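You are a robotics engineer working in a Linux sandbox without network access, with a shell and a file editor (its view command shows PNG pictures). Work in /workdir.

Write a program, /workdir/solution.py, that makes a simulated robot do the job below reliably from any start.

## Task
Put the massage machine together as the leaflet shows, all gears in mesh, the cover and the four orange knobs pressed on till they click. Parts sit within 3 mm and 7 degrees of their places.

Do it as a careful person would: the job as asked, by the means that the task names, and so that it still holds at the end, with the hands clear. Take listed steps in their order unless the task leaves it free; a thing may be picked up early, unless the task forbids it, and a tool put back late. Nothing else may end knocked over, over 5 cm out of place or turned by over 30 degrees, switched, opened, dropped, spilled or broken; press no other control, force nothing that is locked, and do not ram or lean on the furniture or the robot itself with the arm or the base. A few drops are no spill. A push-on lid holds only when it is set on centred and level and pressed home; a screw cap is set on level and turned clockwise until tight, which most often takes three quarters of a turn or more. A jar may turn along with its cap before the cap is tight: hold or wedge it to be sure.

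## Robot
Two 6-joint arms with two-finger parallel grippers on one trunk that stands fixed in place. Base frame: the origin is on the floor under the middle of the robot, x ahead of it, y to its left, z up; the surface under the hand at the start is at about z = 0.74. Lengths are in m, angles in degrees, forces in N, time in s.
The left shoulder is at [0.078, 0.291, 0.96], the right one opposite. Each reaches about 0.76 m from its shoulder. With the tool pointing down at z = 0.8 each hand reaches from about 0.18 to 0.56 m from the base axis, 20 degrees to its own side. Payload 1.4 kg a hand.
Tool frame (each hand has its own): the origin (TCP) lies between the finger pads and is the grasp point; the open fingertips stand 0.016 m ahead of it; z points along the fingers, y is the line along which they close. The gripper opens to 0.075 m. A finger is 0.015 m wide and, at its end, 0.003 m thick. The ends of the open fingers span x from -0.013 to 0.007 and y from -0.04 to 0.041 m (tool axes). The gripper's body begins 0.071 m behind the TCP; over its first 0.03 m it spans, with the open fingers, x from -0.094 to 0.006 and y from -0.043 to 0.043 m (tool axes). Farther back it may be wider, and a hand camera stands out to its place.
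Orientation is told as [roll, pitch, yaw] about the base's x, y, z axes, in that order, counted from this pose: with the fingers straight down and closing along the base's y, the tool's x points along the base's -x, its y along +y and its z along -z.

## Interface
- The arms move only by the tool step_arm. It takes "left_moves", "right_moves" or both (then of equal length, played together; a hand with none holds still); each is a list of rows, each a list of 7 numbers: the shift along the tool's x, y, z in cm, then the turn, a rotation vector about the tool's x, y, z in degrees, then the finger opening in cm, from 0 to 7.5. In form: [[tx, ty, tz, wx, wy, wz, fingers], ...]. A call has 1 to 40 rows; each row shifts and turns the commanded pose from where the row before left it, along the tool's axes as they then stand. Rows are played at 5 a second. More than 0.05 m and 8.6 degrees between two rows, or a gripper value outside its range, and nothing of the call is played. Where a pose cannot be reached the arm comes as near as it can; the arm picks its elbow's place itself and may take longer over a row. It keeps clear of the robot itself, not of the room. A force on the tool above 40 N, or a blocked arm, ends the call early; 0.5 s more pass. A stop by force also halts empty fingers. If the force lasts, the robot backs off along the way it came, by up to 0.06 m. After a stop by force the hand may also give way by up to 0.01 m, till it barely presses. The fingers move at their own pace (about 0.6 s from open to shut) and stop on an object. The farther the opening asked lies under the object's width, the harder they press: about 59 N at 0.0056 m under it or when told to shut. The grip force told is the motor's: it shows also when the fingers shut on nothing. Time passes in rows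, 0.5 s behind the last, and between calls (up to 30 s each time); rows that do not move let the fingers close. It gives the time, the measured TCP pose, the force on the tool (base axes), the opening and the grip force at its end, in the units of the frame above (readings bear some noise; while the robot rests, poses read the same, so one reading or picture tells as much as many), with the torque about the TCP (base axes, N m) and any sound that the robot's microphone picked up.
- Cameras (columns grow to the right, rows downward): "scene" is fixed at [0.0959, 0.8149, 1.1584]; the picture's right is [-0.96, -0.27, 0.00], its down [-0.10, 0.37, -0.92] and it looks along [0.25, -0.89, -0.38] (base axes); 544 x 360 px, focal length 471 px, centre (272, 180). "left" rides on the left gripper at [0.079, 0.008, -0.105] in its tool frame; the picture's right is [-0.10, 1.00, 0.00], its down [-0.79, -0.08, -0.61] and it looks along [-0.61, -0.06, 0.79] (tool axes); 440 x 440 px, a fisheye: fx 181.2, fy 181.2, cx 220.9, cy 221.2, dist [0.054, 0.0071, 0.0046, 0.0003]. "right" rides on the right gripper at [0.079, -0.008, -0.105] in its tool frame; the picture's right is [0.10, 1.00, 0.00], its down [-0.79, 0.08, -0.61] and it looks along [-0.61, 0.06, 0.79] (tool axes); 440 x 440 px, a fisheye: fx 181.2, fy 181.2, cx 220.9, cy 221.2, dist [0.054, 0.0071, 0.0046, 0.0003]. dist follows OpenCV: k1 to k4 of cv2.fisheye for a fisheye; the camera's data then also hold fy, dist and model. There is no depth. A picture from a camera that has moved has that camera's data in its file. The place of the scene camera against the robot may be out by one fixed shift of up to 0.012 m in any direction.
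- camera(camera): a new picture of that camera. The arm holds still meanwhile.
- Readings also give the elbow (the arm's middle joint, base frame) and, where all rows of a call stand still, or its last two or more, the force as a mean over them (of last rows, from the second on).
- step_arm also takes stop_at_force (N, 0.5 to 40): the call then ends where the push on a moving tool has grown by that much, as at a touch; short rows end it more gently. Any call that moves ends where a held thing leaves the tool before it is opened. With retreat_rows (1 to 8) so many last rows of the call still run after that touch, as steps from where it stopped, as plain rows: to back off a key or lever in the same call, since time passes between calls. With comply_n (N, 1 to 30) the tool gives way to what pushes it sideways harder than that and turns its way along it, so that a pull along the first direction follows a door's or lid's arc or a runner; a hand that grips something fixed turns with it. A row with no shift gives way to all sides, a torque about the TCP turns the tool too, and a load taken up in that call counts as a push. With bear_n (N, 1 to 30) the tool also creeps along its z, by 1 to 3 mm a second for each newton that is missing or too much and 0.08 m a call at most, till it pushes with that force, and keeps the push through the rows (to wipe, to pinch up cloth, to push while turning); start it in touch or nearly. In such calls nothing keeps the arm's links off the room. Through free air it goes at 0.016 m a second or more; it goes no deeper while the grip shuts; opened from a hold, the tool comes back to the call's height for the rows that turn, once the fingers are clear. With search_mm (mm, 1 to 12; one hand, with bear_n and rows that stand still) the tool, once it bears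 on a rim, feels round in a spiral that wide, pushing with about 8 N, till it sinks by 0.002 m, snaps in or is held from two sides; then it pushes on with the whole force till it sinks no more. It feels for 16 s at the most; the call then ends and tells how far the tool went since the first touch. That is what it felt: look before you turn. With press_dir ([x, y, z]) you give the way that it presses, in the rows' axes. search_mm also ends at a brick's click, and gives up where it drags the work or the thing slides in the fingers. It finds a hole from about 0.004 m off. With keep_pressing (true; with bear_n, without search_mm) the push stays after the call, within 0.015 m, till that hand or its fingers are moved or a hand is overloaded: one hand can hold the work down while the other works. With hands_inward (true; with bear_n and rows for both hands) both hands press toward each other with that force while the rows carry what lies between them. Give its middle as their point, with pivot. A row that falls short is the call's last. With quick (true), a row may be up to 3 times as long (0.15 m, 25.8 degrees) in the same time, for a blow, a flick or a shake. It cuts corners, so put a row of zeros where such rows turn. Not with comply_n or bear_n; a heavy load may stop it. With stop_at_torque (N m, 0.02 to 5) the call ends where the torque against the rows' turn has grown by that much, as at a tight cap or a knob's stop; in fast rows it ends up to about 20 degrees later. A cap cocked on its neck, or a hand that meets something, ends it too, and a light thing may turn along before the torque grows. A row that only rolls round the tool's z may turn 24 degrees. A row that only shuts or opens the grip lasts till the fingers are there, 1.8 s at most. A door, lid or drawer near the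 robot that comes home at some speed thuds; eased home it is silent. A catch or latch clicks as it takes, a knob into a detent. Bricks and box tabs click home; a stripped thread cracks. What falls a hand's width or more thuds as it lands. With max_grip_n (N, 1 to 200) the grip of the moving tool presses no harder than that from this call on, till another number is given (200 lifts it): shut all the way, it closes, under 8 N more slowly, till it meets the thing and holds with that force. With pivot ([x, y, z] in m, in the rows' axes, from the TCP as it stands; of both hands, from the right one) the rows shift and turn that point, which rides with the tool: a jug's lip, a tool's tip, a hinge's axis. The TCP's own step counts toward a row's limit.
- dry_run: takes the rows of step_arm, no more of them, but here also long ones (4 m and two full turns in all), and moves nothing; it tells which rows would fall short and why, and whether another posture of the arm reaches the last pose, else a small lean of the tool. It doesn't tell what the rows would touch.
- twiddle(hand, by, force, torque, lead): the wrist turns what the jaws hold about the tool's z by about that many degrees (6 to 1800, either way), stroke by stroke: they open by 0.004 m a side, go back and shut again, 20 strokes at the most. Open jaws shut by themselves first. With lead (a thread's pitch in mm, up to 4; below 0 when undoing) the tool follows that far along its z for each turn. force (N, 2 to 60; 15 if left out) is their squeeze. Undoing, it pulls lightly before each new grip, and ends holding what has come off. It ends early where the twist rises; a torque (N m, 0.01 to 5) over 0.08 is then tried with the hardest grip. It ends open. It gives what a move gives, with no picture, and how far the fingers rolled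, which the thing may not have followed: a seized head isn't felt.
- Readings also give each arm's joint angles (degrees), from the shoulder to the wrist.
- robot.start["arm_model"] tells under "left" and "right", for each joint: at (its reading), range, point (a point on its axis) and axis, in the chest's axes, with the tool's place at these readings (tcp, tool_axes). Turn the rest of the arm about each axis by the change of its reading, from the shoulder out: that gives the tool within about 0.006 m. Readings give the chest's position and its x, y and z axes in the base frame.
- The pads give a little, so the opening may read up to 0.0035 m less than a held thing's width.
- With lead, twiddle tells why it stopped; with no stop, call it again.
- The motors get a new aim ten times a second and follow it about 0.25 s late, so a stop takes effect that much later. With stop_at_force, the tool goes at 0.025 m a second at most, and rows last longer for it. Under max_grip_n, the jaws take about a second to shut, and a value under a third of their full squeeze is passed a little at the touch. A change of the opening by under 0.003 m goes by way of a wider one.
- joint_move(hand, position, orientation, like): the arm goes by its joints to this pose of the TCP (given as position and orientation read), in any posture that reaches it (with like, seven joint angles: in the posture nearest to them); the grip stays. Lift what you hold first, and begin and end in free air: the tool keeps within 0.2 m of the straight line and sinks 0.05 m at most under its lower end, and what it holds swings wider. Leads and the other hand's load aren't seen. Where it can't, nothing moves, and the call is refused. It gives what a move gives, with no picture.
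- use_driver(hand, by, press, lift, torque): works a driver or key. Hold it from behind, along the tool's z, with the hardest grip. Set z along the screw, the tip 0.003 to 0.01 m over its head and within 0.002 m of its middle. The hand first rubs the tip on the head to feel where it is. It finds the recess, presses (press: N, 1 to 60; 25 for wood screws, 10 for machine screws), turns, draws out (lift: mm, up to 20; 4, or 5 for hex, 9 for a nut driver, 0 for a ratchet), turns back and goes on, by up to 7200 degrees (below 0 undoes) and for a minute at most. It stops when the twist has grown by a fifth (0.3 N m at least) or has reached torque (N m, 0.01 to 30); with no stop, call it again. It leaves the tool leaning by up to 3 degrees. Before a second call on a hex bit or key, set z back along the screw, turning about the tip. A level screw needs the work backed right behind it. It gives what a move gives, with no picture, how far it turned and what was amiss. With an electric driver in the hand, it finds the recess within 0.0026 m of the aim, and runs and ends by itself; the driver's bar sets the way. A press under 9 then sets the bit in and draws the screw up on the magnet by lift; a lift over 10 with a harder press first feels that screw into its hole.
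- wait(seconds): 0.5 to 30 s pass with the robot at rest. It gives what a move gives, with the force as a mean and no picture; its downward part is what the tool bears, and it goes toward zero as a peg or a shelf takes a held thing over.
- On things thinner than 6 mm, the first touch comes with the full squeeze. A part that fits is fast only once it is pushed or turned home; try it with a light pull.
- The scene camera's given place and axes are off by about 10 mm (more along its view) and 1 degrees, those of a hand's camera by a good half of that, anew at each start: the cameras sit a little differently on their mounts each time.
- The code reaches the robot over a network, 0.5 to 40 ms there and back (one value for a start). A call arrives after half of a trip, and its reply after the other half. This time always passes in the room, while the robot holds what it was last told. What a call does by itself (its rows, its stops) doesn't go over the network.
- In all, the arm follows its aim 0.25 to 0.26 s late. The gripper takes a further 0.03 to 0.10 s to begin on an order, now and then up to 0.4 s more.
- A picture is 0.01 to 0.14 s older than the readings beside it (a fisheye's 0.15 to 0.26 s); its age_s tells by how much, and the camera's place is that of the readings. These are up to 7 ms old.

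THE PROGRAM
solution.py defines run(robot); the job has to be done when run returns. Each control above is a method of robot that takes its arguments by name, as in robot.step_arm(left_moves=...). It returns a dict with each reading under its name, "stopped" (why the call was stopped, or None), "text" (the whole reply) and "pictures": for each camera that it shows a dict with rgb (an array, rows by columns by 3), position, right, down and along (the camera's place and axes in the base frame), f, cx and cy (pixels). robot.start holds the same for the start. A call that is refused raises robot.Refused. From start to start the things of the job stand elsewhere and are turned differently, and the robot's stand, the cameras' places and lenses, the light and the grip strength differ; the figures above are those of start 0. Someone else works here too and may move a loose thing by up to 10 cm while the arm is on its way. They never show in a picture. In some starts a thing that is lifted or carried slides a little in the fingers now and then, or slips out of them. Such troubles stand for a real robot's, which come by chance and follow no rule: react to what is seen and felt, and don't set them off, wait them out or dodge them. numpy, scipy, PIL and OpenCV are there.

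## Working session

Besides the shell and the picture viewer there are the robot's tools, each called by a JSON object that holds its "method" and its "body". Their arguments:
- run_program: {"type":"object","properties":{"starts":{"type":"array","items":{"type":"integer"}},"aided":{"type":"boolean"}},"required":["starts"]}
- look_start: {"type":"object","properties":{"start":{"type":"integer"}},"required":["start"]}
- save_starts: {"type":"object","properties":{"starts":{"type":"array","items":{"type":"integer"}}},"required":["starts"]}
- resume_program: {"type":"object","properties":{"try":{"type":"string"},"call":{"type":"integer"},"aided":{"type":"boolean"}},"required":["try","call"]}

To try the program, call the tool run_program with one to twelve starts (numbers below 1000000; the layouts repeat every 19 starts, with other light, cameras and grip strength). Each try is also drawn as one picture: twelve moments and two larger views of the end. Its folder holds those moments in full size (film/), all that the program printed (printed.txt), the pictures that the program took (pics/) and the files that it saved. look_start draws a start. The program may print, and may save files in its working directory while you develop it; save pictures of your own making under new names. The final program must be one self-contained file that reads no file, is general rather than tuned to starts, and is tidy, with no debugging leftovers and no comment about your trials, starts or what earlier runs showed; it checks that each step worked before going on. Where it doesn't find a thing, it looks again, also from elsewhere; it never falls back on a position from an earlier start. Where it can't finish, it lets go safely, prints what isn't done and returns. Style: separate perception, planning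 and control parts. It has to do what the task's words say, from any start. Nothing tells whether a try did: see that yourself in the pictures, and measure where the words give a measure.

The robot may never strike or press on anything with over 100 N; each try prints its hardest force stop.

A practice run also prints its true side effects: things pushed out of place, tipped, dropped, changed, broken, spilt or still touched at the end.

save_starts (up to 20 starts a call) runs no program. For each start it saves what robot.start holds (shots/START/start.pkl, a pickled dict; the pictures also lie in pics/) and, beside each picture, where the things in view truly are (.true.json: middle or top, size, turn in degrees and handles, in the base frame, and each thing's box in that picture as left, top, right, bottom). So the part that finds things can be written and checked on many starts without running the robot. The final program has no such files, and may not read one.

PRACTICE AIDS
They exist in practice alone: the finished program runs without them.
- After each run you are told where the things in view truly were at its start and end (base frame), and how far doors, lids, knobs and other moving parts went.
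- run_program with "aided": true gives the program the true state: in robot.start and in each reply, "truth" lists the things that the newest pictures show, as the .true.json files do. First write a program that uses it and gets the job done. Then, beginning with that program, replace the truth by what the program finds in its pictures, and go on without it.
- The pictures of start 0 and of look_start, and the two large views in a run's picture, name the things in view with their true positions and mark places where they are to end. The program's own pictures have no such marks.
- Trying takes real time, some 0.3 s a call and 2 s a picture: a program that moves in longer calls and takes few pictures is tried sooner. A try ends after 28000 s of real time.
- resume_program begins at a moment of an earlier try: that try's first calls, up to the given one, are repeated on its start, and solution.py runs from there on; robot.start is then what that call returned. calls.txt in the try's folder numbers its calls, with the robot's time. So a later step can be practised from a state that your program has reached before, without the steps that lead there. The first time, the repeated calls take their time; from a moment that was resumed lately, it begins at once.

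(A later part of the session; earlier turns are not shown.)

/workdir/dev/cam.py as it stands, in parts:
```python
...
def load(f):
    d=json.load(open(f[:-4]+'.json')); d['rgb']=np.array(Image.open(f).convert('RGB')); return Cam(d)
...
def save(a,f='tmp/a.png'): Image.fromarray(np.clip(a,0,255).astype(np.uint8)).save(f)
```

{"method": "run_program", "body": {"starts": [1]}}

```text
start 1: the program ran to its end; ended at 221 s after 130 calls; force stops 1, the hardest at 40 N; side effects: none; picture: runs/008_start1/film.png
truly, at the start (base frame, m): machine housing middle [0.455, 0.02, 0.765], turned -90.0 degrees; gear motor middle [0.435, 0.348, 0.76], turned -136.0 degrees; battery pack middle [0.603, -0.156, 0.757], turned -115.0 degrees; idler gear middle [0.575, 0.36, 0.75], turned -84.0 degrees; drive gear middle [0.588, 0.143, 0.761], turned -94.0 degrees; kneading disc middle [0.519, 0.254, 0.751], turned -87.0 degrees; idler gear middle [0.654, -0.265, 0.75], turned -45.0 degrees; drive gear middle [0.587, -0.024, 0.761], turned -91.0 degrees; kneading disc middle [0.405, 0.221, 0.751], turned -99.0 degrees; massage knob middle [0.324, 0.098, 0.753], turned -166.0 degrees; massage knob middle [0.581, 0.073, 0.753], turned 4.0 degrees; massage knob middle [0.309, 0.043, 0.753], turned 154.0 degrees; massage knob middle [0.331, -0.05, 0.753], turned 100.0 degrees; machine cover middle [0.432, -0.221, 0.752], turned 166.0 degrees
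truly, at the end (base frame, m): machine housing middle [0.455, 0.02, 0.765], turned -90.0 degrees; gear motor middle [0.435, 0.348, 0.76], turned -136.0 degrees; battery pack middle [0.603, -0.156, 0.757], turned -115.0 degrees; idler gear middle [0.575, 0.36, 0.75], turned -84.0 degrees; drive gear middle [0.588, 0.143, 0.761], turned -94.0 degrees; kneading disc middle [0.519, 0.254, 0.751], turned -87.0 degrees; idler gear middle [0.654, -0.265, 0.75], turned -45.0 degrees; drive gear middle [0.587, -0.024, 0.761], turned -91.0 degrees; kneading disc middle [0.405, 0.221, 0.751], turned -99.0 degrees; massage knob middle [0.324, 0.098, 0.753], turned -166.0 degrees; massage knob middle [0.581, 0.073, 0.753], turned 4.0 degrees; massage knob middle [0.309, 0.043, 0.753], turned 154.0 degrees; massage knob middle [0.331, -0.05, 0.753], turned 100.0 degrees; machine cover middle [0.432, -0.221, 0.752], turned 166.0 degrees; green plug middle [0.559, -0.624, 0.748], turned 1.0 degrees
1.0]]
stops so far: 1, the hardest at 40 N
left t 198.0 cmd [0.28 0.42 0.77] [0. 0. 0.] err mm [  2.2   1.9 -11.1] ori [0.5, 0.1, 0.1] F [-3.9, -1.9, 22.3] g 0.0 
left t 199.5 cmd [0.28 0.42 0.77] [0. 0. 0.] err mm [  2.2   1.9 -11.1] ori [0.4, 0.1, 0.1] F [-4.2, -3.2, 22.0] g 0.0 
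time: 203.0
left_position: [0.2814, 0.4224, 0.7521]
left_orientation: [0.2, 0.8, 0.2]
left_wrist_force: [-2.8, -2.9, 31.8]
left_mean force: [-3.01, -2.44, 30.62]
left_torque: [-0.2, -0.17, -0.02]
left_grip_width: 0.0
left_finger_force: 0.0
left_joint angles: [-24.4, 27.9, 0.0, 128.9, 23.9, 90.5, -24.3]
left_elbow: [0.1909, 0.359, 1.1929]
right_position: [0.2484, -0.4006, 0.95]
right_orientation: [-0.2, 0.5, -0.1]
right_wrist_force: [-0.3, -0.4, -0.9]
right_mean force: [0.01, 0.08, 0.08]
right_torque: [0.02, 0.01, -0.02]
right_grip_width: 0.0749
right_finger_force: 0.0
right_joint angles: [-23.2, -3.4, 0.0, 114.8, 68.9, 90.4, -23.0]
right_elbow: [0.0641, -0.3021, 1.2241]
left joints allow a turn about the tool's z of: [90.0, -150.0]
chest position: [-0.0003, -0.0005, 0.9601]
chest axes: [[1.0, 0.0, 0.0003], [0.0, 1.0, 0.0005], [-0.0003, -0.0005, 1.0]]
stops so far: 1, the hardest at 40 N
left t 203.0 cmd [0.28 0.42 0.77] [0. 0. 0.] err mm [  1.4   2.4 -12.9] ori [0.2, 0.8, 0.2] F [-2.8, -2.9, 31.8] g 0.0 
left t 204.5 cmd [0.28 0.42 0.77] [0. 0. 0.] err mm [  1.4   2.4 -12.9] ori [0.2, 0.8, 0.2] F [-2.2, -2.5, 32.0] g 0.0 
time: 221.2
left_position: [0.283, 0.4218, 0.755]
left_orientation: [0.6, 1.5, 0.0]
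left_wrist_force: [0.5, -0.8, 12.7]
left_mean force: [0.14, -0.39, 13.12]
left_torque: [0.0, 0.08, -0.04]
left_grip_width: 0.0
left_finger_force: 0.1
left_joint angles: [-23.9, 27.9, 0.0, 128.0, 25.2, 91.1, -23.9]
left_elbow: [0.1911, 0.3579, 1.1929]
right_position: [0.2484, -0.4006, 0.95]
right_orientation: [-0.2, 0.5, -0.1]
right_wrist_force: [-1.4, -0.6, 0.2]
right_mean force: [0.02, 0.05, 0.08]
right_torque: [-0.01, 0.03, 0.04]
right_grip_width: 0.0749
right_finger_force: 0.1
right_joint angles: [-23.2, -3.4, 0.0, 114.8, 68.9, 90.4, -23.0]
right_elbow: [0.0641, -0.3021, 1.2241]
left joints allow a turn about the tool's z of: [90.0, -150.0]
the left tool went since the first touch: [0.0003, 0.0, 0.0001]
chest position: [-0.0001, -0.0003, 0.9601]
chest axes: [[1.0, 0.0, 0.0001], [0.0, 1.0, 0.0002], [-0.0001, -0.0002, 1.0]]
stops so far: 1, the hardest at 40 N
left t 221.2 cmd [0.28 0.42 0.77] [0. 0. 0.] err mm [  3.    1.8 -10. ] ori [0.6, 1.5, 0.0] F [0.5, -0.8, 12.7] g 0.0
```

```bash
cd /workdir && grep -v -E "^(time|left_|right_|chest|left joints)" runs/008_start1/printed.txt | cut -c1-330 | head -120
```

```text
dither 6 [-0.07  0.23 -0.12 -0.11  0.17 -0.1 ] [ 0.47 -0.27 -1.32]
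dither 10 [ 0.07  0.05  0.16 -0.14 -0.01 -0.1 ] [-0.01  0.66 -1.01]
dither 16 [-0.    0.17  0.07 -0.11 -0.09 -0.16] [-0.35  0.08 -1.52]
dither 6 [ 0.05  0.27 -0.06 -0.11 -0.04 -0.11] [ 0.3   0.18 -1.75]
dither 10 [ 0.05  0.04  0.39 -0.29  0.05 -0.12] [-0.44  1.07 -1.89]
dither 16 [-0.07  0.22  0.13 -0.15  0.05  0.  ] [-0.66  0.02 -2.12]
dither 6 [ 0.06 -0.06  0.02 -0.15 -0.16 -0.05] [ 0.56 -0.39  0.28]
dither 10 [-0.08  0.34 -0.01 -0.35 -0.04 -0.11] [ 0.24 -0.91 -2.59]
dither 16 [-0.01  0.26 -0.13 -0.27  0.05  0.01] [ 0.98 -0.65 -1.62]
dither 6 [ 0.06 -0.13  0.41 -0.49  0.01 -0.18] [ 0.53  0.36 -0.88]
dither 10 [-0.03  0.25  0.13 -0.36  0.05 -0.08] [ 0.22 -0.19 -2.48]
dither 16 [ 0.05  0.29  0.23 -0.18  0.08  0.05] [-0.58  1.1  -2.9 ]
dither 6 [ 0.02  0.08  0.25 -0.38 -0.04 -0.15] [ 0.13  0.08 -1.73]
dither 10 [-0.03 -0.06  0.81 -0.59 -0.1  -0.15] [-1.63  0.66 -2.86]
dither 16 [ 0.06  0.17  0.08  0.01 -0.1  -0.25] [-0.5   0.78 -1.47]
dither 6 [-0.06  0.07  0.59 -0.47  0.03 -0.27] [-1.17  0.6  -2.94]
dither 10 [-0.01 -0.04  0.47 -0.18 -0.08 -0.16] [-1.42  0.81 -1.5 ]
dither 16 [-0.09  0.26  0.13 -0.14  0.04 -0.13] [-0.85  0.04 -2.34]
descent 2 [ 0.07 -0.54 -0.51  0.56  0.15 -0.37] [1.9 0.1 6. ]
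descent 5 [ 0.04 -0.63 -0.43  0.66  0.14 -0.34] [1.2 0.3 6.4]
descent 15 [-0.   -0.69 -0.07  0.38  0.14 -0.3 ] [0.6 0.3 5.4]
descent 30 [-0.03 -0.64 -0.67  0.83  0.15 -0.27] [ 1.4 -0.5  7.5]
descent 2 [ 0.   -0.61 -0.64  0.76  0.15 -0.3 ] [ 1.6 -0.3  7.1]
descent 5 [-0.01 -0.69 -0.51  0.72  0.15 -0.29] [ 1.3 -0.2  7.2]
descent 15 [-0.01 -0.62 -0.56  0.79  0.14 -0.29] [ 1.1 -0.1  6.9]
descent 30 [-0.02 -0.63 -0.63  0.97  0.13 -0.28] [ 0.7 -0.   7.4]
descent 2 [-0.03 -0.67 -0.58  0.76  0.15 -0.27] [ 1.3 -0.4  7.3]
descent 5 [-0.07 -0.7  -0.49  0.8   0.14 -0.23] [ 0.6 -0.4  7.2]
descent 15 [-0.08 -0.59 -0.72  0.82  0.15 -0.22] [ 1.3 -0.9  7.3]
descent 30 [-0.06 -0.57 -0.92  1.1   0.14 -0.24] [ 1.2 -0.7  8.1]
mm 0 [-0.06 -0.66 -0.75  0.93  0.15 -0.24] [ 1.3 -0.7  8. ] [-0.1, -0.2, 2.0]
mm 1 [-0.14 -0.7  -0.8   0.91  0.16 -0.26] [ 1.3 -1.4  8.4] [5.2, -3.0, 1.6]
mm 2 [-0.08 -0.84 -0.46  0.81  0.15 -0.22] [ 0.7 -0.5  8.1] [1.4, -0.5, 2.8]
mm 3 [-0.07 -0.81 -0.68  1.    0.15 -0.23] [ 1.  -0.6  8.8] [0.2, 0.1, 2.0]
mm 4 [-0.07 -0.76 -0.84  1.11  0.15 -0.23] [ 1.2 -0.8  9.1] [0.5, 0.4, 2.2]
mm 5 [-0.07 -0.89 -0.46  0.76  0.16 -0.24] [ 1.1 -0.6  8.4] [0.8, -1.1, 1.8]
mm 6 [-0.08 -0.78 -0.68  1.08  0.14 -0.22] [ 0.7 -0.5  8.7] [-0.6, 1.0, 1.4]
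mm 7 [-0.09 -0.96 -0.53  0.8   0.17 -0.21] [ 1.3 -1.   9.2] [0.5, -0.2, 1.0]
mm 8 [-0.07 -0.92 -0.52  0.85  0.16 -0.23] [ 1.1 -0.7  8.9] [-2.1, 1.9, 1.1]
mm 9 [-0.07 -0.79 -0.5   0.91  0.14 -0.23] [ 0.6 -0.4  8. ] [-1.0, 0.7, 1.8]
mm 10 [-0.06 -0.84 -0.6   0.85  0.16 -0.24] [ 1.4 -0.8  8.6] [1.2, -1.1, 2.2]
mm 11 [-0.09 -0.78 -0.65  0.85  0.16 -0.21] [ 1.4 -1.1  8.4] [3.4, -2.1, 1.5]
mm 12 [-0.08 -0.7  -0.86  1.17  0.14 -0.22] [ 1.1 -0.8  8.8] [-1.1, 0.9, 1.5]
mm 13 [-0.08 -0.75 -1.    1.26  0.15 -0.22] [ 1.5 -1.1  9.7] [-0.3, 0.3, 1.5]
mm 14 [-0.02 -0.76 -0.95  1.12  0.16 -0.28] [ 2.1 -0.9  9.5] [0.1, -0.3, 1.4]
mm 15 [-0.07 -0.9  -0.79  1.    0.17 -0.23] [ 1.9 -1.2  9.8] [0.3, 0.4, 1.6]
mm 16 [-0.09 -0.81 -0.79  1.01  0.16 -0.21] [ 1.6 -1.2  9.2] [-0.5, 1.2, 1.8]
mm 17 [-0.1  -0.93 -0.72  0.97  0.17 -0.21] [ 1.7 -1.3  9.8] [0.1, 0.6, 2.5]
mm 18 [-0.06 -0.99 -0.7   1.    0.17 -0.24] [ 1.8 -1.  10.1] [0.7, 0.8, 2.0]
mm 19 [ 0.05 -0.95 -0.66  0.91  0.17 -0.25] [ 2.3 -0.4  9.6] [-1.5, 1.2, 4.5]
mm 20 [-0.09 -0.9  -0.84  1.15  0.16 -0.21] [ 1.6 -1.2 10.1] [-0.2, 0.5, 1.6]
mm 21 [-0.12 -0.89 -0.54  0.85  0.16 -0.18] [ 1.2 -1.2  8.8] [1.2, -0.1, 2.3]
mm 22 [-0.07 -0.67 -0.82  1.11  0.14 -0.23] [ 1.3 -0.9  8.4] [-1.5, 1.9, 1.5]
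mm 23 [-0.08 -0.77 -0.88  1.16  0.15 -0.22] [ 1.6 -1.1  9.3] [-0.3, 0.7, 3.1]
mm 24 [-0.11 -0.85 -0.78  1.04  0.16 -0.19] [ 1.6 -1.4  9.4] [-1.2, 1.4, 2.3]
mm 25 [-0.09 -0.87 -0.77  0.95  0.17 -0.21] [ 2.  -1.5  9.5] [0.4, -1.1, 2.4]
mm 26 [-0.17 -0.81 -0.88  1.01  0.17 -0.23] [ 1.9 -2.1  9.5] [2.2, -1.8, 1.1]
mm 27 [-0.11 -0.89 -0.49  0.79  0.16 -0.19] [ 1.3 -1.2  8.5] [0.0, -0.6, 1.2]
mm 28 [-0.11 -0.82 -0.48  0.92  0.14 -0.19] [ 0.7 -0.8  8.1] [2.0, -1.5, 1.2]
mm 29 [-0.1  -0.91 -0.48  0.9   0.15 -0.2 ] [ 1.  -0.9  8.7] [-0.5, 0.1, 1.7]
left t 153.4 cmd [0.28 0.42 0.78] [0. 0. 0.] err mm [3.  2.  5.6] ori [0.9, -0.4, 0.0] F [1.6, -0.9, 3.2] g 0.0 
left t 154.7 cmd [0.28 0.42 0.77] [0. 0. 0.] err mm [1.3 1.1 5.4] ori [0.8, -0.1, 0.0] F [0.8, -0.8, 2.3] g 0.0 
left t 156.0 cmd [0.28 0.42 0.77] [0. 0. 0.] err mm [1.9 1.4 4.9] ori [0.8, -0.2, 0.0] F [-0.3, -1.2, 2.8] g 0.0 
left t 157.3 cmd [0.28 0.42 0.76] [0. 0. 0.] err mm [2.1 1.6 4.9] ori [0.8, -0.1, 0.0] F [1.1, -0.8, 2.8] g 0.0 
left t 158.7 cmd [0.28 0.42 0.76] [0. 0. 0.] err mm [1.7 1.5 4.7] ori [0.8, -0.1, 0.0] F [0.7, -0.3, 3.0] g 0.0 
left t 160.0 cmd [0.28 0.42 0.75] [0. 0. 0.] err mm [2.6 1.8 6.1] ori [0.8, -0.2, 0.0] F [0.6, 0.4, 3.3] g 0.0 
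left t 161.3 cmd [0.28 0.42 0.74] [0. 0. 0.] err mm [ 2.5  2.  10.6] ori [0.8, -0.2, 0.0] F [-1.0, -1.3, 9.0] g 0.0 
left t 162.6 cmd [0.28 0.42 0.74] [0. 0. 0.] err mm [ 2.4  2.  14.9] ori [0.8, -0.2, 0.0] F [-1.9, -2.4, 13.2] g 0.0 
left t 163.9 cmd [0.28 0.42 0.73] [0. 0. 0.] err mm [ 2.1  1.9 19.4] ori [0.8, -0.2, 0.0] F [-3.3, -1.2, 18.0] g 0.0 
left t 165.2 cmd [0.28 0.42 0.73] [0. 0. 0.] err mm [ 2.1  2.  23.9] ori [0.7, 0.0, 0.0] F [-3.0, -3.0, 23.2] g 0.0 
left t 166.6 cmd [0.28 0.42 0.72] [0. 0. 0.] err mm [ 2.3  2.1 28.4] ori [0.6, 0.3, 0.0] F [-2.6, -3.1, 28.5] g 0.0 
left t 167.9 cmd [0.28 0.42 0.72] [0. 0. 0.] err mm [ 1.1  1.5 31.8] ori [0.4, 0.7, 0.0] F [-4.1, -2.9, 32.3] g 0.0 
left t 169.2 cmd [0.28 0.42 0.71] [0. 0. 0.] err mm [ 0.7  1.1 35.1] ori [0.2, 1.2, 0.0] F [-4.2, -3.0, 34.1] g 0.0 
left t 170.2 cmd [0.28 0.42 0.71] [0. 0. 0.] err mm [-1.4  0.2 46.9] ori [0.0, 2.2, 0.0] F [-0.2, -1.1, 4.2] g 0.0 stopped in row 3 (left hand): the force on the tool passed its limit at 40 N (the readings are from after the stop); the commanded pose is now the measured one
left t 171.5 cmd [0.28 0.42 0.7 ] [0. 0. 0.] err mm [ 2.1  2.  50.2] ori [0.3, 1.4, 0.0] F [-1.7, -2.1, 9.2] g 0.0 
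left t 172.8 cmd [0.28 0.42 0.7 ] [0. 0. 0.] err mm [ 2.   2.1 54.7] ori [0.3, 1.4, 0.0] F [-3.3, -2.1, 14.4] g 0.0 
left t 174.6 cmd [0.28 0.42 0.79] [0. 0. 0.] err mm [-0.4  0.2 35.3] ori [-0.1, 2.2, 0.0] F [0.2, -0.3, -1.4] g 0.0 
left t 178.3 cmd [0.28 0.42 0.73] [0. 0. 0.] err mm [ 3.3  2.4 43.1] ori [0.4, 1.2, 0.0] F [0.6, -0.1, 2.2] g 0.0 
stops so far: 1, the hardest at 40 N
left t 179.0 cmd [0.28 0.42 0.73] [0. 0. 0.] err mm [ 3.1  2.3 43.1] ori [0.4, 1.2, 0.0] F [0.9, -0.1, 2.0] g 0.0 
left t 180.3 cmd [0.28 0.42 0.76] [0. 0. 0.] err mm [-1.4 -0.1 33.8] ori [-0.1, 2.2, 0.0] F [-0.1, -0.1, -2.3] g 0.0 
lef
left t 181.1 cmd [0.28 0.42 0.8 ] [0. 0. 0.] err mm [-0.2  0.5 -1.1] ori [0.2, 0.7, 0.1] F [2.9, 0.7, -1.1] g 0.0 
left t 182.4 cmd [0.28 0.42 0.8 ] [0. 0. 0.] err mm [-0.5  0.5 -1.1] ori [0.2, 0.7, 0.1] F [3.1, 1.5, -1.6] g 0.0 
left t 183.1 cmd [0.28 0.42 0.8 ] [0. 0. 0.] err mm [-0.5  0.5 -1.1] ori [0.2, 0.7, 0.1] F [3.5, 0.9, -1.1] g 0.0 
left hand would fall short: row 1 (row 1: joint 4 at its end (1 is at the shoulder); short by 0.766 m and 0.0 degrees; no clear posture reaches the last pose from here)
{'stopped': None, 'text': 'every row is in reach', 'every row is in reach': '', 'pictures': {}}
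left t 184.4 cmd [0.28 0.42 0.77] [0. 0. 0.] err mm [1.8 1.4 3.7] ori [0.5, -0.2, 0.1] F [0.4, -0.9, 2.1] g 0.0 
stops so far: 1, the hardest at 40 N
left t 187.9 cmd [0.28 0.42 0.77] [0. 0. 0.] err mm [ 2.2  2.1 -9.5] ori [0.6, -0.2, 0.2] F [-0.1, -0.1, 10.1] g 0.0 
left t 189.4 cmd [0.28 0.42 0.77] [0. 0. 0.] err mm [ 2.2  2.1 -9.5] ori [0.6, -0.2, 0.2] F [-0.2, -1.4, 9.9] g 0.0 
stops so far: 1, the hardest at 40 N
left t 192.9 cmd [0.28 0.42 0.77] [0. 0. 0.] err mm [  2.1   2.  -10.2] ori [0.6, -0.2, 0.2] F [-1.8, -1.4, 14.8] g 0.0 
left t 194.5 cmd [0.28 0.42 0.77] [0. 0. 0.] err mm [  2.1   2.  -10.2] ori [0.6, -0.2, 0.2] F [-1.0, -1.1, 14.8] g 0.0 
stops so far: 1, the hardest at 40 N
left t 198.0 cmd [0.28 0.42 0.77] [0. 0. 0.] err mm [  2.2   1.9 -11.1] ori [0.5, 0.1, 0.1] F [-3.9, -1.9, 22.3] g 0.0 
left t 199.5 cmd [0.28 0.42 0.77] [0. 0. 0.] err mm [  2.2   1.9 -11.1] ori [0.4, 0.1, 0.1] F [-4.2, -3.2, 22.0] g 0.0 
stops so far: 1, the hardest at 40 N
left t 203.0 cmd [0.28 0.42 0.77] [0. 0. 0.] err mm [  1.4   2.4 -12.9] ori [0.2, 0.8, 0.2] F [-2.8, -2.9, 31.8] g 0.0 
left t 204.5 cmd [0.28 0.42 0.77] [0. 0. 0.] err mm [  1.4   2.4 -12.9] ori [0.2, 0.8, 0.2] F [-2.2, -2.5, 32.0] g 0.0 
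the left tool went since the first touch: [0.0003, 0.0, 0.0001]
stops so far: 1, the hardest at 40 N
left t 221.2 cmd [0.28 0.42 0.77] [0. 0. 0.] err mm [  3.    1.8 -10. ] ori [0.6, 1.5, 0.0] F [0.5, -0.8, 12.7] g 0.0 
```

```bash
cd /workdir
cat > tmp/v2.py <<'E'
import sys;sys.path.insert(0,'dev')
from trk import *
ims=[cv2.resize(load(f'shots/{s}/pics/000_{"left" if s%2 else "right"}.png').rgb,(330,330),interpolation=cv2.INTER_AREA) for s in range(19)]+[np.zeros((330,330,3))]
save(np.vstack([np.hstack(ims[i:i+5]) for i in range(0,20,5)]))
E
python tmp/v2.py
```

```text
(no output)
```

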